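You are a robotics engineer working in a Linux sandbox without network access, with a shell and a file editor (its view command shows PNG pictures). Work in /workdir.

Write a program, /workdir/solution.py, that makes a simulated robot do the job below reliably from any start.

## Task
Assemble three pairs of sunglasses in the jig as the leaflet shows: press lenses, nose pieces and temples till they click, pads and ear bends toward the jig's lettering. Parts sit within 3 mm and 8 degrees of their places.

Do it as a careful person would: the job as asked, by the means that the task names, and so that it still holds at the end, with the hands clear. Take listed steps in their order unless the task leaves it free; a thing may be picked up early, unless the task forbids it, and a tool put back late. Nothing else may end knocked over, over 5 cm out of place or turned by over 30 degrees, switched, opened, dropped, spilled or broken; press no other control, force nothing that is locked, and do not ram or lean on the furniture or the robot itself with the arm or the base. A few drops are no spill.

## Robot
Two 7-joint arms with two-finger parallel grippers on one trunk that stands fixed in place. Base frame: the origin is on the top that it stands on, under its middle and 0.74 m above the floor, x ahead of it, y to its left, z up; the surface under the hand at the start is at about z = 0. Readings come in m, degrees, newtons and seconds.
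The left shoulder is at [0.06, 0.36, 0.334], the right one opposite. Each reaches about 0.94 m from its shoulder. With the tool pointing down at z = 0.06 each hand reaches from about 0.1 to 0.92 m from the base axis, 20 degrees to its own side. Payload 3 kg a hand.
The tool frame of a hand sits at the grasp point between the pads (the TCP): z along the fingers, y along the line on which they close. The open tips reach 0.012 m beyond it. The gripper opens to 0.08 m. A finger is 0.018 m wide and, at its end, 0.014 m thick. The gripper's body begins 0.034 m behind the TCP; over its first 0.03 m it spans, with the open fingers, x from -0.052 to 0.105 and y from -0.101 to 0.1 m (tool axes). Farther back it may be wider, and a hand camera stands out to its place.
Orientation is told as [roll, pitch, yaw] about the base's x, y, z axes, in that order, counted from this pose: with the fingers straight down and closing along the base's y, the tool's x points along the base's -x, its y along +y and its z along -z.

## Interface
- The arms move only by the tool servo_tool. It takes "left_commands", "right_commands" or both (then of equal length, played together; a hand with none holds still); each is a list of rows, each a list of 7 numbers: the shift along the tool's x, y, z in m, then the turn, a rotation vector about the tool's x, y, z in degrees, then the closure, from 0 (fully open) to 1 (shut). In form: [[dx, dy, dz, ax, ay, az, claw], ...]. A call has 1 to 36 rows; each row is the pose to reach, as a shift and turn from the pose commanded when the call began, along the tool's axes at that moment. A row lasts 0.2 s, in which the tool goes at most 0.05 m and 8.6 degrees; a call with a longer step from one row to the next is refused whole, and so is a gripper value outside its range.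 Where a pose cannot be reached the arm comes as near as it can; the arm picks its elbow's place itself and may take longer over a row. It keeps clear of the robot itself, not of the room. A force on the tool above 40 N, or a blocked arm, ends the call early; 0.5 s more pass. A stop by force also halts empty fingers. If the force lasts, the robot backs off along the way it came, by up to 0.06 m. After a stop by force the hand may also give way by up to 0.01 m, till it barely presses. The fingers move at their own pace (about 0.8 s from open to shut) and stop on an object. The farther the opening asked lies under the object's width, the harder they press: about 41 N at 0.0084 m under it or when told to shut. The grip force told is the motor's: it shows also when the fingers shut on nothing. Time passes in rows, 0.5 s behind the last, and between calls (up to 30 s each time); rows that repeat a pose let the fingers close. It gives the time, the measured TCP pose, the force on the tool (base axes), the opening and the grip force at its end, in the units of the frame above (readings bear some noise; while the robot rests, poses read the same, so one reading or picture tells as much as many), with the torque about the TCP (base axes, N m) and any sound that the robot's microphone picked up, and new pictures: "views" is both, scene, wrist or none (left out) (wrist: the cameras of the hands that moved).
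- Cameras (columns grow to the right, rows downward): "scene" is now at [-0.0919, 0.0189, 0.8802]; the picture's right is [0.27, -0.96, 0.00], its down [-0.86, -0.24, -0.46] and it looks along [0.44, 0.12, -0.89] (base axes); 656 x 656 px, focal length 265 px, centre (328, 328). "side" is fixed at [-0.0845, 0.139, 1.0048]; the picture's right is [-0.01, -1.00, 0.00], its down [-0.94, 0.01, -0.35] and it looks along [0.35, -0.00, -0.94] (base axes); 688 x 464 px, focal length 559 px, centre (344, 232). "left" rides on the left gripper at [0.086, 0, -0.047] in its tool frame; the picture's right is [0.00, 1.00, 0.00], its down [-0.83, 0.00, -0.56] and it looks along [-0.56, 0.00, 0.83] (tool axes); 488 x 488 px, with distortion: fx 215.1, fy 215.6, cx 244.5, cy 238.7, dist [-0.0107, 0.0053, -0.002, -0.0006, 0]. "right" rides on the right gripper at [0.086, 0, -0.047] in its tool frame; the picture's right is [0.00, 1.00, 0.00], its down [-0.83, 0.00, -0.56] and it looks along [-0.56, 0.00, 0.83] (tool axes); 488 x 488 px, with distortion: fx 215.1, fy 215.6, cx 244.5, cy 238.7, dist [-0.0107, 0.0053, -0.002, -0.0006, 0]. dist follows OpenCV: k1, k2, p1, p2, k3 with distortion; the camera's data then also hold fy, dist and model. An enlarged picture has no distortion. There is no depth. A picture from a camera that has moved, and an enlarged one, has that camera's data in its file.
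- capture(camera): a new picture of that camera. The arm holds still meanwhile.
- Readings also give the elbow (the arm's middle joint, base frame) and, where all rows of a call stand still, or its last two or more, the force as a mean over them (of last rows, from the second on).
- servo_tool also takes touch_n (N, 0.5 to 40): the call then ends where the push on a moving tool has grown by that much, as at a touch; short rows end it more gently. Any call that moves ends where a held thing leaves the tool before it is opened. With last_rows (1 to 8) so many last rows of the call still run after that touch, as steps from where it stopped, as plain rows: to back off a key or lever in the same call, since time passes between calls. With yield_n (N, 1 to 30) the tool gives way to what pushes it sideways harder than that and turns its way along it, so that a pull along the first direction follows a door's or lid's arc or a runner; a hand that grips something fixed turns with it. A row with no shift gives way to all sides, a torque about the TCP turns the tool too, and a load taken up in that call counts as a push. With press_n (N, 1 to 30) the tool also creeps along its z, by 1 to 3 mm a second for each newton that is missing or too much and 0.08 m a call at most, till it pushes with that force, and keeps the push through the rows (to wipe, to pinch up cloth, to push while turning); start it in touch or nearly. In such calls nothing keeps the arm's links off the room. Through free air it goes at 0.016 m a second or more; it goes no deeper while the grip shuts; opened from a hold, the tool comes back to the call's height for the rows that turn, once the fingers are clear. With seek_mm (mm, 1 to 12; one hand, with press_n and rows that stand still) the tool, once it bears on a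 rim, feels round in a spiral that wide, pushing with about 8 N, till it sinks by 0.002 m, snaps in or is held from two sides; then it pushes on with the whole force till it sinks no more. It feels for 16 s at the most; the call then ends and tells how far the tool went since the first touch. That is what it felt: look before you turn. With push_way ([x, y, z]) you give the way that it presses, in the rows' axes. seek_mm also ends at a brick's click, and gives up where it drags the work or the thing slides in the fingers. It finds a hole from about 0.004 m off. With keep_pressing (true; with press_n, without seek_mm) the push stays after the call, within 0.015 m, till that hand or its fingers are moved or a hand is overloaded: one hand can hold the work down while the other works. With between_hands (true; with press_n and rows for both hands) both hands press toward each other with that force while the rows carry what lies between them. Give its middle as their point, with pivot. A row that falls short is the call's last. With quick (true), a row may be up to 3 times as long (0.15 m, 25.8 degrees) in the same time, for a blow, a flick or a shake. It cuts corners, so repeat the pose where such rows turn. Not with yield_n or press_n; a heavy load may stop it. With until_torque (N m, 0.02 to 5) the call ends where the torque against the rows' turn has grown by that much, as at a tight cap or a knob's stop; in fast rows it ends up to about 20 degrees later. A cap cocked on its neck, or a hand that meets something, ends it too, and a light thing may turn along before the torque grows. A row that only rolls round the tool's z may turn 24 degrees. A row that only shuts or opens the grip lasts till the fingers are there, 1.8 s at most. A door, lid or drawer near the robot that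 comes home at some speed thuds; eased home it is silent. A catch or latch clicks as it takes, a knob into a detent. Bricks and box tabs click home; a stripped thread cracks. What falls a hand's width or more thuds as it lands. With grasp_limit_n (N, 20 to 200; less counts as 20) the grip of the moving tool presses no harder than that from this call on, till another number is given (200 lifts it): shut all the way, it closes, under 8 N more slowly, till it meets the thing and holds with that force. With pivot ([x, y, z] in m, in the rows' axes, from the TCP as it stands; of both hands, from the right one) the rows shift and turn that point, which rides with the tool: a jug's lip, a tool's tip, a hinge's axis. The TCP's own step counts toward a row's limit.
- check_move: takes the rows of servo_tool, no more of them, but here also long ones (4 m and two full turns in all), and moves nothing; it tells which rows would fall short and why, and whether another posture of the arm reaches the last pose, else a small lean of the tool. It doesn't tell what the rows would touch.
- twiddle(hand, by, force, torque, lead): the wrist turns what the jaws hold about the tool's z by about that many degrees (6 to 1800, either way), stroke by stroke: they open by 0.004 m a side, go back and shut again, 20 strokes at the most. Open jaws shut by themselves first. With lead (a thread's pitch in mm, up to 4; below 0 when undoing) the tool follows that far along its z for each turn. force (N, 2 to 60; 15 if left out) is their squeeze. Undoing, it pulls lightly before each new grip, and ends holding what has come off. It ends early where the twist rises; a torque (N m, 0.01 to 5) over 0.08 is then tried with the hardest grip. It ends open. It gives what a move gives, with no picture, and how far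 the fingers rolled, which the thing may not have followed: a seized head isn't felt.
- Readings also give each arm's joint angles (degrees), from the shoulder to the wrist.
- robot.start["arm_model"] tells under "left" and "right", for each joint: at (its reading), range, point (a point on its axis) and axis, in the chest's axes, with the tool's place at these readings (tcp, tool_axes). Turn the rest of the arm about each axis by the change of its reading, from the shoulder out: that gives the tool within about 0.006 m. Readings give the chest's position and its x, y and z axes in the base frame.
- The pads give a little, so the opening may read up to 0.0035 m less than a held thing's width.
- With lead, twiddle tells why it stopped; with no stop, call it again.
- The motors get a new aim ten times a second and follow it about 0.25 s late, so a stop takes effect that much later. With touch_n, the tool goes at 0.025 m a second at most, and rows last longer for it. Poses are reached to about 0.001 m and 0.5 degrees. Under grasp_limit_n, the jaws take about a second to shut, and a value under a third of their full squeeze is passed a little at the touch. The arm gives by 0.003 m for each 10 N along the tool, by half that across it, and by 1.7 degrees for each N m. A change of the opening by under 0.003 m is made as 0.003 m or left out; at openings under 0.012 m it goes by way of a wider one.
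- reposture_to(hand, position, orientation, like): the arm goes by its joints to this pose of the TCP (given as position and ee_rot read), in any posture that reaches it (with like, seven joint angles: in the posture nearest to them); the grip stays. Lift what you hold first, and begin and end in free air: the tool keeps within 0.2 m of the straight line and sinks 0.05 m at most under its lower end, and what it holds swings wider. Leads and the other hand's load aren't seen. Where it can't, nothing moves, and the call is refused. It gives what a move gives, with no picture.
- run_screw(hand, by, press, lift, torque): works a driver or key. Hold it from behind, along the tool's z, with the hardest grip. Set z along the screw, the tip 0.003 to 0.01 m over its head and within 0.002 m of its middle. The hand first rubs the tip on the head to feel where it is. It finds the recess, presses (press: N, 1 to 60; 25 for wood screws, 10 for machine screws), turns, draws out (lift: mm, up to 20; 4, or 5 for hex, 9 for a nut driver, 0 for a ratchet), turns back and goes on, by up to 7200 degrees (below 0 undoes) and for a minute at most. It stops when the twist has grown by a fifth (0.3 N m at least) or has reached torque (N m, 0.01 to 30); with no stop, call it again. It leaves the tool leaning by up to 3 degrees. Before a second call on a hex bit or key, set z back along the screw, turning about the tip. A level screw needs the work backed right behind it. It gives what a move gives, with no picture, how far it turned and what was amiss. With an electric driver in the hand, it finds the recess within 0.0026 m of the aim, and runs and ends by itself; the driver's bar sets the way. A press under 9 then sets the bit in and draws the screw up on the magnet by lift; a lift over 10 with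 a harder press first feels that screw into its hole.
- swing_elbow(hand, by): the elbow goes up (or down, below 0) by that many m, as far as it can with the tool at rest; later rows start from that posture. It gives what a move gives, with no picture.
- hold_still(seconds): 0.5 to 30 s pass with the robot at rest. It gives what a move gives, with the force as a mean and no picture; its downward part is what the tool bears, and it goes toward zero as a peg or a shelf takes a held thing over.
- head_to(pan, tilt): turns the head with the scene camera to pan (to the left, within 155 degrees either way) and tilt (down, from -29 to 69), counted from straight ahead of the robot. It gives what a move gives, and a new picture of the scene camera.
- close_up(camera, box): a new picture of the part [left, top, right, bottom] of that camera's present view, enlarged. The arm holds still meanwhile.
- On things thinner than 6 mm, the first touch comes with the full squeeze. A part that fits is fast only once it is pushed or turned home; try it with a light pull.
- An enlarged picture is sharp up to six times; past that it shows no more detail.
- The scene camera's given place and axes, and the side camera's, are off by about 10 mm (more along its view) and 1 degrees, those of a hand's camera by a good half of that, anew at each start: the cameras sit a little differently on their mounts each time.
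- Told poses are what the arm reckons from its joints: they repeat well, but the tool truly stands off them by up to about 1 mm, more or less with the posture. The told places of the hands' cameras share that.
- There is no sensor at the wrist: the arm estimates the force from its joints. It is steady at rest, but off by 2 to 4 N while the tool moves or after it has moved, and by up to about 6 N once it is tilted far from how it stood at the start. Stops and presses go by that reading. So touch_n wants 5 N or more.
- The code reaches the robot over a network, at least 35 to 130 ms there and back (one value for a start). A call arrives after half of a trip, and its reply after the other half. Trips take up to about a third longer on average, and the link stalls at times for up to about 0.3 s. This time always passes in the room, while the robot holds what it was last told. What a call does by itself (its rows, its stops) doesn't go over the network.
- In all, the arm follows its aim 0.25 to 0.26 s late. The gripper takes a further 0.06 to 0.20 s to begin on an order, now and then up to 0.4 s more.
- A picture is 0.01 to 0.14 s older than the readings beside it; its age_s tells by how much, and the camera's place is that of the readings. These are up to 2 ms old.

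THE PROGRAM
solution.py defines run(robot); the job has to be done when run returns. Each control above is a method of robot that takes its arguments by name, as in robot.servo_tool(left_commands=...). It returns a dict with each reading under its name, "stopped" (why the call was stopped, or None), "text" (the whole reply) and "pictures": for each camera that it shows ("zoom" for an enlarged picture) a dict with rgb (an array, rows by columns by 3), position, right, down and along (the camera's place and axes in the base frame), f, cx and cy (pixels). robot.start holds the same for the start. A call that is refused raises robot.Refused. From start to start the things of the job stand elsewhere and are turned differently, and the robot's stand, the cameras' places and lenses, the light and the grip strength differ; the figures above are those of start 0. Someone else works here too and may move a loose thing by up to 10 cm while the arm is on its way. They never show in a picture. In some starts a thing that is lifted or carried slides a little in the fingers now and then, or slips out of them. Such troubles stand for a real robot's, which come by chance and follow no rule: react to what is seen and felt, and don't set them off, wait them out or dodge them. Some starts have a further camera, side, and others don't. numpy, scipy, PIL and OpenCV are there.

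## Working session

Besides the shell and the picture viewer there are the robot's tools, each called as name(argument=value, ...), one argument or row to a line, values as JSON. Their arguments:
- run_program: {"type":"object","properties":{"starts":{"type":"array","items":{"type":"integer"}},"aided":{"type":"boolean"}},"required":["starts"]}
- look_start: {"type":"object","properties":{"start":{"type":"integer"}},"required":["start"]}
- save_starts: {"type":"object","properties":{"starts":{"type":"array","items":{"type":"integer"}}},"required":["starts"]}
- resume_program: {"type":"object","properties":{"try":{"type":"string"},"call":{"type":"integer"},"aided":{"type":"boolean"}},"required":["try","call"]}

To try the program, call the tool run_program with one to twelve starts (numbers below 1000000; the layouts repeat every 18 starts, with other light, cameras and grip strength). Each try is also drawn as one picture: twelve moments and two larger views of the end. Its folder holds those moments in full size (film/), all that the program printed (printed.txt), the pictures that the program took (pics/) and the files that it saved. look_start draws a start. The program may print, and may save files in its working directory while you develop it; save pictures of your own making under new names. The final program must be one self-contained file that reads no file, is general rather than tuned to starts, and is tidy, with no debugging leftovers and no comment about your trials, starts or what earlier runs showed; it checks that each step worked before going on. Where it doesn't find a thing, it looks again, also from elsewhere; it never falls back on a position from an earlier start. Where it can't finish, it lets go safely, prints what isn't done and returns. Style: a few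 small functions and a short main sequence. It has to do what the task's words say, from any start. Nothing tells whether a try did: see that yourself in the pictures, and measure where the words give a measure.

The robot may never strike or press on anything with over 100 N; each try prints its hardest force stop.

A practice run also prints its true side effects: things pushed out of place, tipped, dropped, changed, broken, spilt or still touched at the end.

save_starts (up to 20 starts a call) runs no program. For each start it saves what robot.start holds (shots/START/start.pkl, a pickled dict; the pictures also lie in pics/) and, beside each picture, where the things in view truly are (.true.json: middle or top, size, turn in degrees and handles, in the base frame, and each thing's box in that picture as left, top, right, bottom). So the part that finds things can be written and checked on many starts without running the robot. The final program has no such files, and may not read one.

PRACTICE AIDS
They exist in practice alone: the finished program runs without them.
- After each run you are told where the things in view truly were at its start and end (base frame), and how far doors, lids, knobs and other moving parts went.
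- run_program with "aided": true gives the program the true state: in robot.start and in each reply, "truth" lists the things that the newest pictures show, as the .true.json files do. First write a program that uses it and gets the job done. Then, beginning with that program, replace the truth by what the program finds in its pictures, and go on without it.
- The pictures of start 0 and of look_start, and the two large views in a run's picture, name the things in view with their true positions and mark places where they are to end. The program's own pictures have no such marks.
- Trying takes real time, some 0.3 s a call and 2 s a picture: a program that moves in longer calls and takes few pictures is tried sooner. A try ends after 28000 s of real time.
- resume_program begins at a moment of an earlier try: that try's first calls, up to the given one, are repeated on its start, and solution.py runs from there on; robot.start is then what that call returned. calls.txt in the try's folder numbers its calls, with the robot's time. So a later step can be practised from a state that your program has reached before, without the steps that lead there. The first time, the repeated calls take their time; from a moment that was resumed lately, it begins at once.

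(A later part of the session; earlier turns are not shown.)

View /workdir/runs/051_start137/film.png

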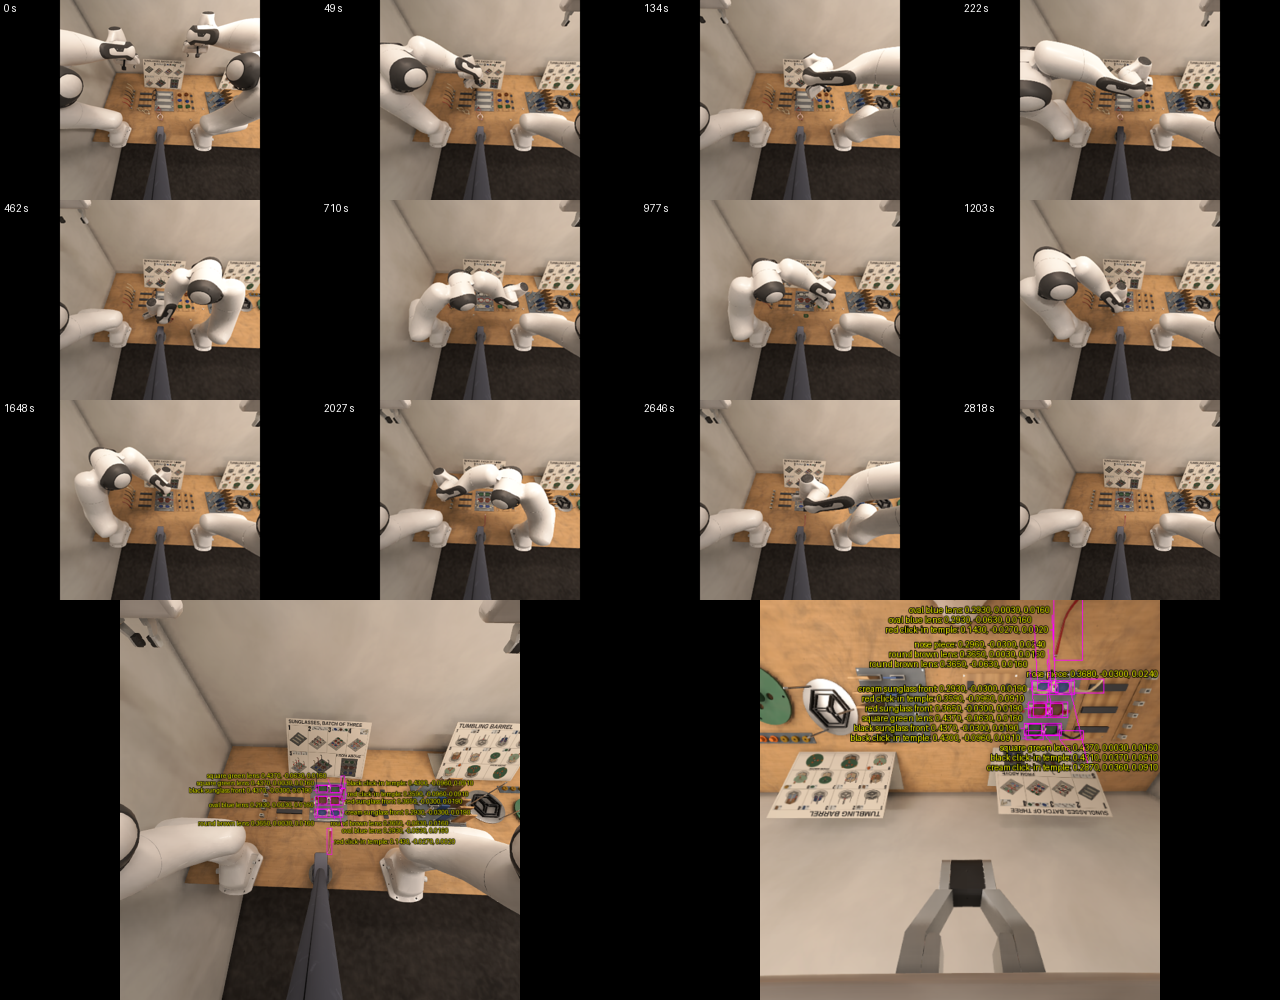

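```bash
cd /workdir && cat src/80_job.py && cat src/70_cell.py
```

```text
# ---------------------------------------------------------------- taking and placing

Pick = namedtuple('Pick', 'twin grip stop')
Way = namedtuple('Way', 'grip goal stop')
ABOVE, BACK, ALOFT = shift(z=5), shift(z=-60), shift(420, 0, 480)
TIP_CORNERS = ((-9, 0, 12.5), (9, 0, 12.5))


def approach_with(room, pose, kind, grip, joints_before):
    return room.approach(pose, hand_boxes(grip.width, grip.opening), joints_before, kind.box, pose @ inv(grip.pose))


def can_pass(grip, second):
    """Tells whether a second hand can come to a gripped part, and the first one leave it, without their touching."""
    pose, steps = inv(grip.pose) @ second.pose, np.linspace(np.eye(4), BACK, 5)
    return all(clearance(ALOFT @ poses, hand_boxes(second.width, second.opening),
                         apply(ALOFT, hand_cloud(round(grip.width), round(grip.opening), step)), 7).min() > 6
               for poses, step in ((pose[None], 15), (pose @ steps, 5), (inv(steps) @ pose, 5)))


class Move:
    """Plans how to bring a part to one of some poses, with one of some leans. A rough move may let it turn."""

    def __init__(self, cell, part, goals, leans, costs=0, rough=False):
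        self.cell, self.part, self.kind, self.goals, self.leans, self.rough = cell, part, part.kind, goals, leans, rough
        self.costs = costs + norm(twist(leans), axis=1)[:, None] / 8
        self.room, self.seconds = cache(lambda arm: cell.room(arm, part)), cache(self.second_grips)

    def can_hold(self, grip):
        """Tells whether a grip keeps the palm off the part, and the whole hand off what is fast in it."""
        boxes = hand_boxes(grip.width, grip.opening)
        return all(clearance(ALOFT @ [grip.pose], hand, apply(ALOFT, cloud))[0] > 0
                   for hand, cloud in ((boxes[:5], self.kind.cloud), (boxes, self.cell.load(self.part))))

    def ends(self, arm, grip):
        """The goals tipped by each lean of the hand, as low as before, and rough costs of them."""
        tipped = self.goals @ (grip.pose @ self.leans @ inv(grip.pose))[:, None]
        tipped[..., 2, 3] += lowest(self.goals, self.kind.hull) - lowest(tipped, self.kind.hull)
        costs = self.costs + reach_estimate(arm, tipped @ grip.pose) + (np.inf if grip.rough > self.rough else 0)
        return costs.ravel(), tipped.reshape(-1, 4, 4)

    def way(self, arm, grip, joints_before):
        """The cheapest (cost, Way) on which an arm sets the part down."""
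        def price(goal):
            offer = approach_with(self.room(arm), above @ goal @ grip.pose, self.kind, grip, joints_before)
            return offer and (offer[0], Way(grip, goal, offer[1]))

        above = shift(z=2 * (self.part is arm.held)) @ ABOVE
        costs, goals = self.ends(arm, grip)
        return cheapest([(costs[k], [goals[k]]) for k in np.argsort(costs)[:40]], price, 2)

    def may_pass(self):
        return self.part.pose[2, 2] < .5 and self.kind is not NOSE and not self.rough

    def second_grips(self, arm):
        """The (cost, Way) pairs that an arm has if the part is passed to it, the cheapest first."""
        offers = [self.way(arm, grip, arm.parked) for grip in self.kind.grips if self.can_hold(grip)]
        return sorted([(6 + cost + way.grip.cost, way) for cost, way in filter(None, offers)], key=first)

    def onward(self, arm, grip, joints_before):
        """The cheapest (cost, Way) from a grip. A part that is not upright may go by the other hand."""
        offer = self.way(arm, grip, joints_before)
        if not offer and self.may_pass():
            offer = next((offer for offer in self.seconds(self.cell.other(arm)) if can_pass(grip, offer[1].grip)), None)
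        return offer

    def pick(self):
        """The best way to take the part for this move, or None.

        One that is tucked under a front is rather slid out, as is a flat one that only a leaning hand could take."""
        def hope(arm, grip):
            passes = self.seconds(self.cell.other(arm))[:1] if self.may_pass() else []
            return min([self.ends(arm, grip)[0].min(), *map(first, passes)])

        def price(arm, twin, grip):
            start = approach_with(self.room(arm), part.pose @ twin @ grip.pose, kind, grip, arm.joints)
            end = start and self.can_hold(grip) and self.onward(arm, grip, start[1].joints)
            return end and (start[0] + end[0] - hope(arm, grip), Pick(twin, grip, start[1]))

        part, kind = self.part, self.kind
        if self.cell.tucks(part) and part.tries % 4:
            return None
        rough = part.rough_grips() if self.rough or self.may_pass() else []
        steepest = 5 if part.is_flat() and part.tries < 5 else 90
        choices, options = [*product(kind.twins, kind.grips), *product([np.eye(4)], rough)], []
        for arm, (twin, grip) in product(self.cell.arms, choices):
            pose = part.pose @ twin @ grip.pose
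            cost = grip.cost + self.cell.switch_cost(arm) + reach_estimate(arm, pose)
            if cost < np.inf and angle(-pose[:3, 2], UP) < steepest:
                options.append((cost + hope(arm, grip), (arm, twin, grip)))
        best = cheapest(options, price, 6)


def spot(cell, arm, part, spread, blockers):
    """The pose of a part as it is seen from just before it, or None.

    In the hand's shadow its edges have to do. The clearer it shows, the farther off it may have been found."""
    kind, grain = part.kind, max(part.kind.grain, .35)
    picture = arm.snap(part.middle(), kind.shape.radius + 15, [*cell.blockers(part), *blockers])
    poses = [fit(kind.shape, part.pose, [picture], np.r_[wide * spread[0], wide * spread[1], spread[2:]], grain)
             for wide in (1, 3, 3)]
    marks = [max(merit(kind, pose, [picture]), support(kind.shape, pose, picture, grain) / 3.5) for pose in poses]
    best = np.argmax(np.multiply(marks, (1.4, 1, 1)))
    clarity, distance = marks[best] / kind.sure, norm(apply(poses[best], kind.shape.middle) - part.middle())
    return poses[best] if clarity > .5 and distance < 2.4 * (1 + clarity) * spread[0] else None


def close_on(arm, part, grip, goal):
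    """Shuts the fingers on a part, near the tool pose of a grip. Tells whether they hold it."""
    arm.jaws(0, grasp_limit_n=part.kind.force)
    if -max(2.5, grip.width / (3 if grip.rough else 4.5)) < arm.width - grip.width < 2.5:
        x, _, z = place(inv(goal) @ arm.pose)
        arm.held, arm.grip = part, grip._replace(pose=grip.pose @ shift(x, 0, z), width=arm.width)
        part.was_held = True
    return bool(arm.held)


def take(cell, part, pick):
    """Grips a part and lifts it. A lens lies lower if it is upside down. The fingertips may stop on what bears it."""
    arm, grip = pick.stop.arm, pick.grip
    cell.go(pick.stop)
    arm.jaws(grip.opening)
    if (pose := spot(cell, arm, part, (1, 1, .5, .5, .5, 1.5, 0), [])) is None:
        arm.failures.append(pick.stop.pose)
        raise Gone(part, 'is no longer where it was')
    goal, deeper = pose @ pick.twin @ grip.pose, 1.2 * part.may_be_flipped()
    slack = part.kind.slack + deeper - min(0, cell.heights(apply(goal, TIP_CORNERS)).min())
    if arm.lower(shift(z=-deeper) @ goal) > slack or not close_on(arm, part, grip, goal):
        part.misses += 1
        arm.failures.append(goal)
        arm.release(grip.opening)
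    arm.rise(pick.stop.hover[2, 3])
    if not arm.held:
        raise Mishap(f'the fingers missed a {part.kind.name}')
    part.presses = part.misses = 0


def let_go(arm, stop):
    """Opens the fingers and rises. A part that clings to a pad is taken down again and peeled off."""
    low, cloud = arm.pose, arm.held.cloud() if arm.held else None
    for _ in range(4):
        arm.release(arm.grip.opening)
        arm.rise(stop.hover[2, 3])
        if cloud is None or clearance(arm.pose[None], hand_boxes(0, 0), cloud)[0] < 1:
            return
        arm.jaws(0)
        if arm.width < 1.5:
            return
        arm.lower(low)
        arm.release(arm.width + 6)
        arm.play(low @ shift(z=2) @ turns('z', (8, 15, 8, 0, -8, -15, -8, 0)))


def seeming_shift(shape, pose, picture):
    """How far off a thing seems in a picture, as a motion in the base frame. It is nothing where it is unclear."""
    grain = .55 if shape is JIG else .3
    seen = fit(shape, pose, [picture], (1.2, 1.2, .5, .15, .15, .3, 0), grain)
    return seen @ inv(pose) if support(shape, seen, picture, grain) > .3 else np.eye(4)


def measure_hold(arm, others=()):
    """Finds how the held part lies in the fingers. With pictures from the side, it also looks for a long slide."""
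    part, kind = arm.held, arm.held.kind
    pictures = [arm.snap(part.middle(), kind.shape.radius + 8), *others]
    guesses = [(part.pose, (1, .5, .5, .4, 1.5, 1, 0))]
    guesses += [(shift(z=-slide) @ part.pose, (3, .5, 3, 1.5, 8, 2, 0)) for slide in range(0, 41 if others else 1, 8)]
    poses = [fit(kind.shape, pose, pictures, spread, kind.grain / 1.5, inv(pose) @ arm.pose)
             for pose, spread in guesses]
    unmoved, *marks = [merit(kind, pose, pictures) for pose in poses]
    part.pose = poses[np.argmax([1.15 * unmoved + .03, *marks])]
    arm.grip = arm.grip._replace(pose=inv(part.pose) @ arm.pose)


def line_up(cell, goal):
    """Measures the held part, and the jig or a lens's front, from above a goal. Returns the goal as found.

    A temple is also seen from the side."""
    arm, part, others = cell.arm, cell.arm.held, []
    fronts = [(front.kind.shape, front.pose) for front in cell.seated_fronts()
              if part.kind in LENS.values() and norm(place(front.pose - goal)) < 40]
    picture = arm.snap(place(goal), 115, [*cell.blockers(), (part.kind.shape, part.pose)])
    error = seeming_shift(*[*fronts, (JIG, cell.jig)][0], picture)
    if part.stands():
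        with suppress(Mishap):
            others.append(cell.glance(place(part.pose), 115, arm.pose[:3, 1]))
            others[0].camera = error @ inv(seeming_shift(JIG, cell.jig, others[0])) @ others[0].camera
    if not arm.grip.rough:
        measure_hold(arm, others)
    return error @ goal


def check_side(cell):
    """Holds a lens edge-on before the parked hand's camera, where its bow tells which way up it is."""
    arm, other, lens = cell.arm, cell.other(cell.arm), cell.arm.held
    shown = frame(place(other.pose @ other.camera)) @ turn('yz', 29, -45 * np.sign(other.base[1])) @ shift(400)
    poses = [pose for pose in shown @ yaws(90) @ arm.grip.pose if abs(pose[:3, 1] @ shown[:3, 0]) < .5]
    offer = cheapest([(reach_estimate(arm, pose), (pose, pose, arm.joints)) for pose in poses], cell.room(arm).posture)
    if not offer:
        raise Mishap(f'a {lens.kind.name} cannot be shown to the camera')
    cell.go(offer[1])
    bows = []
    for tilt in turns('y', range(-9, 10, 3)):
        arm.glide(shown @ tilt @ inv(shown) @ offer[1].pose)
        picture = other.snap(lens.middle(), 40, [arm.outline()])
        pose = fit(lens.kind.shape, lens.pose, [picture], (1.5, 1.5, 1.5, 2, 2, 1, 0), .25)
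        bows.append(bow(picture, frame(place(pose), shown[:3, :3]), .75 * arm.width / 2))
    lens.may_have_tumbled = False
    arm.grip = arm.grip._replace(pose=lens.kind.flips[int(min(bows)[1] < 0)] @ arm.grip.pose)
    lens.pose = arm.pose @ inv(arm.grip.pose)


def meeting(cell, second):
    """Stops high above the table at which the idle hand comes to a second grip on the held part."""
    arms, grips = (cell.arm, cell.other(cell.arm)), np.array([cell.arm.grip.pose, second.pose])
    rooms = [cell.room(arm, cell.arm.held) for arm in arms]
    across = turn_between(grips[0, :3, 2] - grips[1, :3, 2], (0, -arms[0].base[1], 0))
    grips = frame(axes=across) @ shift(*-place(grips).mean(0)) @ grips

    def price(poses):
        offers = [room.posture(pose, pose @ BACK, room.arm.joints) for room, pose in zip(rooms, poses)]
        return all(offers) and (sum(map(first, offers)), [stop for _, stop in offers])

    options = [ALOFT @ roll @ grips for roll in turns('y', range(0, 360, 20))]
    if offer := cheapest([(2 * poses[:, 2, 2].sum(), [poses]) for poses in options], price, 18):
        return offer[1]
    raise Mishap('the hands cannot meet')


def hand_over(cell, second):
    """Passes the held part to the other hand."""
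    part, (giving, taking) = cell.arm.held, meeting(cell, second)
    giver, taker = giving.arm, taking.arm
    cell.go(giving)
    giver.glide(giving.pose)
    measure_hold(giver)
    try:
        taker.jaws(second.opening)
        travel(taking, cell.room(taker))
        pose = spot(cell, taker, part, (2, 2, 2, 1, 1, 1, 0), [giver.outline()])
        if pose is None or np.abs(twist(inv(taking.pose) @ pose @ second.pose)).max() > 10:
            raise Mishap(f'a {part.kind.name} has turned in the fingers')
        goal = pose @ second.pose
        if taker.glide(goal, 3, touch_n=8)['stopped'] or not close_on(taker, part, second, goal):
            raise Mishap(f'a {part.kind.name} could not be passed on')
        cell.arm, giver.held = taker, None
    finally:
        idle = cell.other(cell.arm)
        idle.release(giver.grip.opening if idle is giver else second.opening)
        idle.glide(idle.aim @ BACK, 4)
        cell.park(idle)


def set_on(cell, way, gap):
    """Lowers the held part until it touches within a gap above its goal. Returns the stop that served."""
    arm, kind, (_, goal, stop) = cell.arm, cell.arm.held.kind, way
    cell.go(stop)
    for _ in range(3):
        pose = line_up(cell, goal) @ arm.grip.pose
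        if np.abs(twist(inv(stop.pose) @ ABOVE @ pose)).max() > 8:
            if not (offer := approach_with(cell.room(arm), ABOVE @ pose, kind, arm.grip, arm.joints)):
                break
            cell.go(stop := offer[1])
            continue
        try:
            if arm.lower(shift(z=-2) @ pose) < gap + 2 or arm.snapped:
                return stop
        except Gone as gone:
            if gone.part.pose[2, 3] - goal[2, 3] < gap and not gone.part.stands():
                return stop
            raise
        arm.rise(stop.hover[2, 3])
    arm.failures.append(stop.pose)
    raise Mishap(f'a {kind.name} does not go down')


def deliver(move, gap):
    """Brings the held part to a goal of a move, in this hand or the other. Returns the stop at which it touches."""
    cell = move.cell
    offer = move.onward(cell.arm, cell.arm.grip, cell.arm.joints)
    if not offer:
        raise Mishap(f'a {move.kind.name} cannot be set down as it is held')
    if offer[1].stop.arm is not cell.arm:
        hand_over(cell, offer[1].grip)
    cell.arm.snapped = False
    return set_on(cell, offer[1], gap)


def ground_plan(cell, part, height):
    """The places of all that reaches above a height round a part, to be searched."""
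    points = np.vstack([cell.room(arm, part).points for arm in cell.arms])
    return KDTree(points[(points[:, 2] > height) & (points[:, 2] < 200), :2])


def site_costs(cell, part, middles):
    """How awkward some places would be for a part. Chance varies the retries.
< truncated lines 297-600 >
...l, seat)
        return tries[seat] // 3 + min([len(in_the_way(cell, part, goal)) for part in loose(cell, seat.kind)], default=9)

    while steps := open_steps(cell):
        seat = min(steps[0], key=trouble)
        tries[seat] += 1 if loose(cell, seat.kind) else 10
        if tries[seat] > 42:
            raise Mishap(f'gave up on a {seat.kind.name}')
        try:
            if tries[seat] % 6:
                work_on(cell, seat)
            if tries[seat] % 6 == 0 or len(open_steps(cell)) < len(steps):
                check_fronts(cell)
        except Mishap as mishap:
            print(f'Trying again: {mishap}.')
            recover(cell, mishap)


def run(robot):
    cell = Cell(robot)
    try:
        cell.prepare()
        assemble(cell)
    except Mishap as mishap:
        print(f'Stopped: {mishap}.')
    undone = [f'{seat.kind.name} of the {seat.colour} pair' for seats in open_steps(cell) for seat in seats]
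    print('Not done: ' + ', '.join(undone) if undone else 'All parts are on their seats.')
    if cell.arm:
        with suppress(Mishap):
            persist(cell.park, cell.arm)
# ---------------------------------------------------------------- looking about

POLE = Shape(solid(lathe(-20, 0, [(75, 0), (75, 900)]))).cloud(15)
SPOTS = [(x, y, 14) for y in range(-375, 376, 150) for x in (-200, -50, 100)]
SPOTS += [(250, y, 14) for y in (375, 225, -225, -375)] + [(x, 510, 14) for x in (-200, -50, 100, 250)]
SPOTS += [(-330, y, 14) for y in range(-375, 511, 150)]


class Cell:
    """The two arms, and what is known of the things before them. One arm works while the other is parked."""

    def __init__(self, robot):
        self.arms = [Arm(robot, name) for name in ('left', 'right')]
        self.arm, self.jig, self.leaflet, self.heights = None, None, None, None
        self.fixtures, self.parts = np.zeros((0, 3)), []

    def room(self, arm, passed=None):
        """The room that an arm has, once the other one has made way if it can."""
        clouds = [part.cloud() for part in self.parts if not {part, self.front_of(part)} & {passed, arm.held}]
        other = self.other(arm)
        body = other.body(other.parked if other is self.arm and other.held in (None, passed) else other.joints)
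        return Room(arm, np.vstack([self.fixtures, POLE, *clouds, self.overhangs(), arm.foot, body]))

    def other(self, arm):
        return self.arms[arm is self.arms[0]]

    def front_of(self, part):
        """The front that a part is fast in, or else the part itself."""
        return next((front for front in self.parts if part.seat and front.kind is FRONT[part.seat.colour]), part)

    def load(self, front):
        """The points of the parts that are fast in a front, in its own frame."""
        seats = [part.seat for part in self.parts if part is not front and self.front_of(part) is front]
        clouds = [seat.kind.cloud + seat.place - (ROWS[seat.colour], 0, 13) for seat in seats]
        return np.vstack([np.zeros((0, 3)), *clouds])

    def seated_fronts(self):
        return [part for part in self.parts if part.seat and part.kind in FRONT.values()]

    def overhangs(self):
        """Points just outside the lower edges of the seated fronts, which overhang their nests and tip at a touch."""
        edges = [apply(front.pose, front.kind.cloud * (1.07, 1, 1)) for front in self.seated_fronts()]
        return np.vstack([np.zeros((0, 3)), *[points[points[:, 2] < 14] for points in edges]])

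    def tucks(self, part):
        """Tells whether a part may reach under a seated front."""
        points = part.cloud()
        return points[:, 2].min() < 12 and (KDTree(self.overhangs()).query(points[points[:, 2] < 15.5])[0] < 4).any()

    def blockers(self, passed=None):
        """The tall things that may hide something, as (shape, pose) pairs."""
        temples = [(part.kind.shape, part.pose) for part in self.parts
                   if part.stands() and part not in (passed, self.arm.held)]
        return [(LEAFLET, self.jig @ self.leaflet), (HOLDERS, self.jig), *temples]

    def park(self, arm):
        travel(Stop(arm, arm.parking, arm.parking, arm.parked), self.room(arm))

    def go(self, stop):
        if self.arm and stop.arm is not self.arm:
            self.park(self.arm)
        self.arm = stop.arm
        travel(stop, self.room(stop.arm))

    def switch_cost(self, arm):
        return 0 if arm is self.arm else 1.5

    def viewpoint(self, point, radius, distance, slant=0, heading=None, unlike=(), arms=None, turning=150):
        """A stop from which a camera sees a ball: at about a slant and a heading, and unlike some pictures."""
        options, room = [], cache(self.room)
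        for arm, yaw, pitch, aside in product(arms or self.arms, yaws(45), (-15, 0, 17, 34), (0, -17, -34)):
            attitude = yaw @ turn('y', pitch) @ DOWN
            camera = attitude @ arm.camera @ arm.mount
            sight = (camera @ turn('x', -aside))[:3, 2]
            pose = frame(point - distance * sight - place(camera)) @ attitude
            if abs(aside) + np.degrees(np.arctan(radius / distance)) < 47:
                cost = sum(8 * np.exp(-(angle(sight, point - place(other.camera)) / 25) ** 2) for other in unlike)
                cost += abs(angle(-sight, UP) - slant) / 20 + norm(twist(inv(arm.pose) @ pose)[3:]) / turning
                cost += 0 if heading is None else angle(sight * (1, 1, 0), heading) / 30 - 4 * sight[2]
                options.append((cost + reach_estimate(arm, pose) + self.switch_cost(arm), (arm, pose)))

        def price(arm, pose):
            return room(arm).around_hand(pose[None], 30)[0] > 25 and room(arm).posture(pose, pose, arm.joints)

        if offer := cheapest(options, price):
            return offer[1]
        if distance < 450:
            return self.viewpoint(point, radius, 1.25 * distance, slant, heading, unlike, arms, turning)
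        raise Mishap('no camera can be brought to a place')

    def look(self, point, radius, distance, passed=None, **wishes):
        """Brings a camera to a ball and takes a picture of it. A view that cannot be reached gives way to another."""
        persist(lambda: self.go(self.viewpoint(point, radius, distance, **wishes)))
        return self.arm.snap(point, radius, self.blockers(passed))

    def glance(self, point, radius, line):
        """A picture of a ball along a level line, taken by the idle arm while the working one stays."""
        arm = self.other(self.arm)
        heading = line * np.sign(line[:2] @ (point[:2] - arm.base))
        try:
            travel(self.viewpoint(point, radius, 340, 50, heading, arms=[arm]), self.room(arm))
            return arm.snap(point, radius, [*self.blockers(), self.arm.outline()])
        finally:
            self.park(arm)

    def set_jig(self, pose):
        self.jig, self.heights = pose, relief([(STATION, pose)])
        leaflet = apply(self.leaflet, LEAFLET.cloud(6))
        cloud = np.vstack([STATION.cloud(3), HOLDERS.cloud(3), SURROUNDINGS.cloud(15), leaflet])
        self.fixtures = apply(pose, cloud[cloud[:, 2] > 1])

    def find_station(self):
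        """Finds the jig with its trays, and the leaflet behind it, in views from high up."""
        pictures, found = [], []
        for y in (100, -100, 300, -300):
            point = np.array([430, y, 10])
            self.go(self.viewpoint(point, 500, 550))
            pictures.append(self.arm.snap())
            for pose in matches(STATION, (0, 9), yaws(4), pictures[-1], point, 350, 4)[:3]:
                pose = fit(STATION, pose, pictures[-1:], (6, 6, 6, 1, 1, 2, 6), 2)
                found.append((support(STATION, pose, pictures[-1], 2), pose))
            mark, pose = max(found, key=first)
            if mark > .45 and y < 0:
                break
        if mark < .3:
            raise Mishap('the jig was not found')
        sheets = [fit(SHEET, pose @ shift(x, y), pictures, (8, 15, .1, .1, .1, 3, 0), 2, np.eye(4))
                  for x, y in product((145, 170), range(-140, 141, 35))]
        sheet = max(sheets, key=lambda sheet: sum(support(SHEET, sheet, picture, 2) for picture in pictures))
        self.leaflet = level(inv(pose) @ sheet, 0)
        self.set_jig(level(pose, 0))
        self.parts = [Part(TEMPLE['cream'], self.jig @ slot, 0) for slot in RACK]

    def calibrate(self, arm):
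        """Finds how a hand's camera truly sits, from views of the jig and of the fingers."""
        pictures, views, greys = [], [], []
        while len(views) < 6 and len(pictures) < 9:
            pictures.append(self.look(place(self.jig), 175, 290, slant=30, unlike=pictures, arms=[arm]))
            pose = fit(JIG, self.jig, pictures[-1:], (8, 8, 8, 1, 1, 1, 4), .8)
            pose = polish(JIG, pose, pictures[-1:], (10, 10, 10, 3, 3, 3, 0), .55)
            if support(JIG, pose, pictures[-1], .55) > .5:
                views.append((pictures[-1].camera, pose))
                greys.append(np.median(skin_colours(NESTS, pose, pictures[-1]), 0))
        if len(views) < 4:
            raise Mishap(f'the {arm.name} camera does not show the jig')
        mount, _ = solve_mount(self.jig, views, [])
        arm.jaws(30)
        picture, fingers = arm.snap(place(arm.pose), 30), Shape(*finger_solids(30))
        picture.camera, picture.blockers = inv(arm.pose) @ picture.camera, []
        pose = fit(fingers, picture.camera @ inv(picture.camera @ mount), [picture], (1, 1, 1, 1, 1, 1, 0), .2)
        pose = polish(fingers, pose, [picture], (5, 5, 5, 2, 2, 2, 0), .15)
        arm.mount, jig = solve_mount(self.jig, views, [(picture.camera, pose)])
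        arm.grey = np.median(greys, 0)
        arm.jaws(80)
        self.set_jig(jig)

    def read_rack(self):
        """Tells which temples stand in the rack."""
        middle, pictures = apply(self.jig, HOLDERS.middle + (0, 10, 60))[0], []
        for _ in range(2):
            pictures.append(self.look(middle, 150, 320, slant=45, unlike=pictures))
            pictures[-1].blockers = pictures[-1].blockers[:3]
        self.parts = [part for part in self.parts if part.seat or not part.stands()]
        for slot in RACK:
            pose = fit(TEMPLE['cream'].shape, self.jig @ slot, pictures, (.4, .4, .3, .7, .7, .7, 0), .6, np.eye(4))
            choices = [Part(kind, pose, merit(kind, pose, pictures)) for kind in TEMPLE.values()]
            part = max(choices, key=lambda choice: choice.merit)
            if part.merit > part.kind.sure / 2:
                self.parts.append(part)

    def is_known(self, found, passed=None, within=10):
        return any(norm((part.middle() - found.middle())[:2]) < (within if part.seat else max(15, within))
                   for part in self.parts if part.kind is found.kind and part is not passed)

    def buries(self, part):
        """Tells whether a part would stick in the jig, a tray or the leaflet, whose lower edge is a little raised."""
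        x, y, z = apply(inv(self.jig @ self.leaflet), part.cloud()).T
        depth = -np.quantile(relief([(STATION, self.jig)], 0)(part.cloud()), .1)
        return depth > 4.5 or np.mean((abs(y) < 215) & (x > np.maximum(15, .58 * z))) > .3

    def views(self, part):
        """Pictures of a lying part from two sides. A lens that stands on its edge is seen by its faces."""
        radius, normal, pictures = part.kind.shape.radius, part.pose[:3, 2], []
        on_edge = part.kind in LENS.values() and abs(normal[2]) < .4
        for turning, side in ((150, 1), (40, -1)):
            pictures.append(self.look(part.middle(), radius + 22, radius + 170, part, slant=15, unlike=pictures,
                                      heading=side * normal if on_edge else None, turning=turning))
        return pictures

    def inspect(self, part):
        """Measures a lying part. Tells whether it was there. One that is known already need not show as well."""
        kind, middle, pictures = part.kind, part.middle(), self.views(part)
        needed = kind.sure * (.7 if part in self.parts else 1)
        if kind in LENS.values() and norm(middle - place(self.jig)) < 150:
            pictures += [silhouette(picture, kind.tint) for picture in pictures]
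        found = sightings(kind, pictures, middle, 20, 1, [part.pose])
        found = [new for new in found if new.merit > needed and not self.is_known(new, part) and not self.buries(new)]
        if found:
            part.pose, part.merit = found[0].pose, found[0].merit
            self.settle(part)
        return bool(found)

    def settle(self, part):
        """Lets a measured part rest on what is just under it, and a flat one lie level."""
        if part.is_flat():
            normal = part.pose[:3, 2] * np.sign(part.pose[2, 2])
            part.pose = frame(place(part.pose), turn_between(normal, UP) @ part.pose[:3, :3])
        gap = self.heights(part.cloud()).min()
        part.pose = shift(z=-max(gap, -1.5) * (gap < 2.5)) @ part.pose

    def missing(self):
        known = [part.kind for part in self.parts if not part.is_doubtful()]
        return [kind for kind in KINDS if known.count(kind) < kind.count]

    def scan(self, spot):
        """Looks for the missing parts round a spot, and more closely at those that are unclear or tilted."""
        picture = self.look(spot, 165, 380)
        for kind in self.missing():
            doubted = []
            for part in sightings(kind, [picture], spot, 80, kind.count):
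                fresh = all(norm(part.middle() - middle) > 15 for middle in doubted) and not self.is_known(part)
                if fresh and part.merit > .6 * kind.sure and kind in self.missing():
                    doubted.append(part.middle())
                    plain = part.merit > 1.6 * kind.sure and abs(part.pose[2, 2]) > .95 and not self.buries(part)
                    if plain and not self.is_known(part, within=40) or self.inspect(part):
                        self.parts.append(part)

    def search(self, near=None, stray=45):
        """Looks over the table, from near a point on, until all parts are known."""
        if set(self.missing()) & set(TEMPLE.values()):
            self.read_rack()
        spots = apply(self.jig @ shift(*rng.uniform(-stray, stray, 2)), SPOTS)
        for spot in spots if near is None else spots[np.argsort(norm(spots - near, axis=1))]:
            if self.missing() and spot[0] > 0:
                with suppress(Mishap):
                    self.scan(spot)
        for part in self.parts:
            part.tries += part.is_doubtful()

    def prepare(self):
        """Parks the arms, finds the station, calibrates the cameras and finds the parts."""
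        for step, arm in product((Arm.straighten, self.park), self.arms):
            persist(step, arm)
        persist(self.find_station)
        for arm in sorted(self.arms, key=self.switch_cost):
            persist(self.calibrate, arm)
        persist(lambda: self.search(stray=0))
        for part in self.parts:
            part.may_have_tumbled = False
```

```bash
cd /workdir && cat src/60_plan.py
```

```text
# ---------------------------------------------------------------- planning

Stop = namedtuple('Stop', 'arm pose hover joints')
CORNERS = np.indices((2, 2, 2)).reshape(3, -1).T
PALM = np.vstack([low + CORNERS[1::2] * (high - low) for low, high in hand_boxes(0, 0)[:5]])
KNUCKLES, BERTH = ((0, -62, -70), (0, 62, -70)), 141.5     # the robot keeps these that far from its feet's axes


def clearance(poses, boxes, obstacles, cap=15, table=0):
    """For each pose of some boxes, their distance from the table and from obstacle points, up to a cap."""
    room = np.full(len(poses), float(cap))
    for low, high in boxes:
        corners = apply(poses, low + CORNERS * (high - low)).reshape(len(poses), 8, 3)
        room = np.minimum(room, corners[:, :, 2].min(1) - table)
        near = obstacles
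        for axis in (2, 1, 0):
            span = corners[..., axis]
            near = near[(near[:, axis] > span.min() - cap) & (near[:, axis] < span.max() + cap)]
        if len(near):
            beyond = np.abs(apply(shift(*-(low + high) / 2) @ inv(poses), near)) - (high - low) / 2
            room = np.minimum(room, (norm(np.maximum(beyond, 0), axis=2) + np.minimum(beyond.max(2), 0)).min(1))
    return room


def relief(things, shave=2):
    """A function that tells how far points lie above the table, or above (shape, pose) pairs shaved at their sides."""
    heights = np.zeros((2000, 2000), np.float32)
    triangles = np.vstack([apply(pose, shape.triangles) for shape, pose in things])
    for corners in triangles[np.argsort(triangles[:, :, 2].mean(1))]:
        cv2.fillConvexPoly(heights, np.int32(corners[:, :2] + 1000.5), corners[:, 2].mean())
    heights = cv2.erode(heights, np.ones((2 * shave + 1, 2 * shave + 1)))
    return lambda points: points[..., 2] - sample(heights, points[..., :2] + 1000)


class Room:
    """The free room round one arm, among obstacle points."""

    def __init__(self, arm, obstacles):
        self.arm, self.points = arm, obstacles
        self.tall = KDTree(obstacles[(obstacles[:, 2] > 23) & (norm(obstacles[:, :2] - arm.base, axis=1) > 105)])

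    def around_arm(self, joints):
        """For each row of joint angles, the distance of the elbow, forearm and wrist from everything."""
        bones = self.arm.chain.bones(joints)[:, 5:]
        beside = np.hypot(norm(bones[:, :, :2] - self.arm.base * (1, -1), axis=2), np.maximum(bones[:, :, 2] - 400, 0))
        nearest, _ = self.tall.query(bones, distance_upper_bound=80)
        return np.min([bones[:, :, 2] - 25, beside - 102, nearest], (0, 2)) - 58

    def around_hand(self, poses, cap=15):
        """For each tool pose, the distance of the hand as it is now, with its load, from everything."""
        arm = self.arm
        room = clearance(poses, hand_boxes(arm.width, arm.width), self.points, cap)
        if arm.held:
            room = np.minimum(room, clearance(poses @ inv(arm.grip.pose), arm.held.kind.box, self.points, cap))
        return room

    def along(self, path):
        """For each row of joint angles, the distances of the hand with its load and of the arm from everything."""
        pieces = np.array_split(self.arm.chain.forward(path)[0], len(path) // 10 + 1)
        return np.c_[np.concatenate([self.around_hand(poses) for poses in pieces]), self.around_arm(path)]

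    def posture(self, pose, hover, joints_before):
        """The cheapest (cost, Stop) that lets the arm go straight between a hover pose and a pose."""
        chain = self.arm.chain
        high = chain.postures(hover) if norm(place(pose) - chain.points[0]) < 1000 else []
        if not len(high):
            return None
        low, usable = chain.solve(pose, high)
        room = self.around_arm(np.vstack([high, low])).reshape(2, -1).min(0)
        usable &= (np.abs(high - low).max(1) < 40) & (room > 0) & (np.maximum(np.abs(high), np.abs(low))[:, 2] < 47)
        costs = (chain.strain(high) + chain.strain(low)) / 2 + np.abs(high - joints_before).max(1) / 300
        costs = np.where(usable, costs + np.maximum(0, 1 - room / 20), np.inf)
        return (costs.min(), Stop(self.arm, pose, hover, high[costs.argmin()])) if usable.any() else None

    def approach(self, pose, hand, joints_before, load=None, load_pose=None):
        """The cheapest (cost, Stop) for coming straight down to a pose with the boxes of a hand and of its load."""
        points = self.points[norm(self.points[:, :2] - place(pose)[:2], axis=1) < 240]
        if clearance(pose[None], hand, points, 1)[0] < .2:
            return None
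        line = frame(np.outer(np.arange(8, 210, 8), UP))
        way = room = clearance(line @ pose, hand, points)
        if load is not None:
            overhead = points[points[:, 2] > max(35, place(pose)[2] - 20)]
            way = np.minimum(way, clearance(line @ load_pose, load, overhead, table=-np.inf))
            room = np.minimum(room, clearance(line @ load_pose, load, points))
        room = np.where(np.minimum.accumulate(way) > .2, room, 0)[4:]
        heights = np.nonzero(room > np.clip(room.max() - 1, 5, 12))[0] + 4
        offer = self.posture(pose, line[heights[0]] @ pose, joints_before) if len(heights) else None
        snugness = 2 - clearance(shift(z=2) @ pose[None], hand, points, 2)[0]
        return offer and (offer[0] + heights[0] / 15 + 1.2 * snugness, offer[1])


def cheapest(options, price, enough=4):
    """Prices (estimate, option) pairs, the most hopeful first. Returns the best (cost, result), or None."""
    offers = []
    for estimate, option in sorted(options, key=first):
        if len(offers) >= enough or estimate >= min(map(first, offers), default=np.inf):
            break
        if offer := price(*option):
            offers.append((estimate + offer[0], offer[1]))
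    return min(offers, key=first, default=None)


def reach_estimate(arm, poses):
    """A rough cost of tool poses, from their lean, their distances from the shoulders and the failures near them."""
    bases, ends = arm.base * [(1, 1), (1, -1)], apply(poses, KNUCKLES)
    own, other = (norm(place(poses)[..., :2] - base, axis=-1) for base in bases)
    clear = np.all([(norm(ends[..., :2] - base, axis=-1) > BERTH) | (ends[..., 2] > 450) for base in bases], (0, -1))
    failures = sum((norm(place(poses - old), axis=-1) < 30) & (norm((poses - old)[..., :3, :3], axis=(-2, -1)) < .4)
                   for old in arm.failures)
    awkward = np.maximum(0, 330 - own) / 50 + np.maximum(0, own - 680) / 80 + np.maximum(0, 300 - other) / 100
    lean = angle(-poses[..., :3, 2], UP)
    usable = clear & (lean < 82) & (lowest(poses, PALM) > 0) & (failures < 2)
    return np.where(usable, lean / 25 + awkward + 3 * failures, np.inf)


def waypoints(route, step):
    """The postures along a route after its first, at most a step apart in each joint but the last."""
    counts = np.ceil(np.abs(np.diff(route, axis=0) * ([1] * 6 + [.6])).max(1) / step + 1e-9).astype(int)
    return np.vstack([np.linspace(a, b, count + 1)[1:] for a, b, count in zip(route, route[1:], counts)])


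def stepping_stones(arm, goal):
    """Yields postures to go by on the way to a goal, the plainest first: the way it came is one."""
    def lifted(joints, height):
        pose = arm.chain.forward(joints[None])[0][0]
        return arm.chain.solve(shift(z=max(0, height - pose[2, 3])) @ pose, joints[None], 8)[0][0]

    for height in (100, 160, 230, 320, 420):
        yield from (lifted(joints, height) for joints in (arm.joints, goal, (arm.joints + goal) / 2))
    yield from arm.trail
    for _ in range(300):
        blend = rng.dirichlet((.5, .5, .2)) @ (arm.joints, goal, arm.parked) + rng.normal(size=7) * rng.uniform(3, 25)
        yield lifted(np.clip(blend, arm.chain.low, arm.chain.high), rng.uniform(50, 400))


def find_route(room, goal, plain=True):
    """A list of postures that leads clear of everything from the arm's present one to a goal, or None."""
    def clear(a, b):
        return all((room.along(waypoints([a, b], step)) > need).all() for step in (8, 1.5))

    start = room.arm.joints
    need = np.minimum(room.along(np.array([start, goal])).min(0) - 3, 10)
    if plain and clear(start, goal):
        return [start, goal]
    trees = [[start]], [[goal]]
    for stone in islice(stepping_stones(room.arm, goal), 0 if plain else 15, None):
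        nearest = [sorted(tree, key=lambda path: norm(path[-1] - stone) + 40 * len(path))[:3] for tree in trees]
        links = [next((path + [stone] for path in paths if clear(path[-1], stone)), None) for paths in nearest]
        if all(links):
            return links[0] + links[1][-2::-1]
        for tree, link in zip(trees, links):
            tree += [link] if link else []
    return None


def travel(stop, room):
    """Takes the arm to the stop's hover pose by a way that is clear of the obstacles."""
    for plain in (True, False, False):
        route = find_route(room, stop.joints, plain)
        if route and all(stop.arm.swing(joints) for joints in waypoints(route, 45)[:-1]):
            if stop.arm.swing(stop.joints, stop.hover):
                stop.arm.trail = [*route[-2::-1], *stop.arm.trail][:12]
                return
    stop.arm.failures.append(stop.pose)
    raise Mishap(f'the {stop.arm.name} arm found no way')
```

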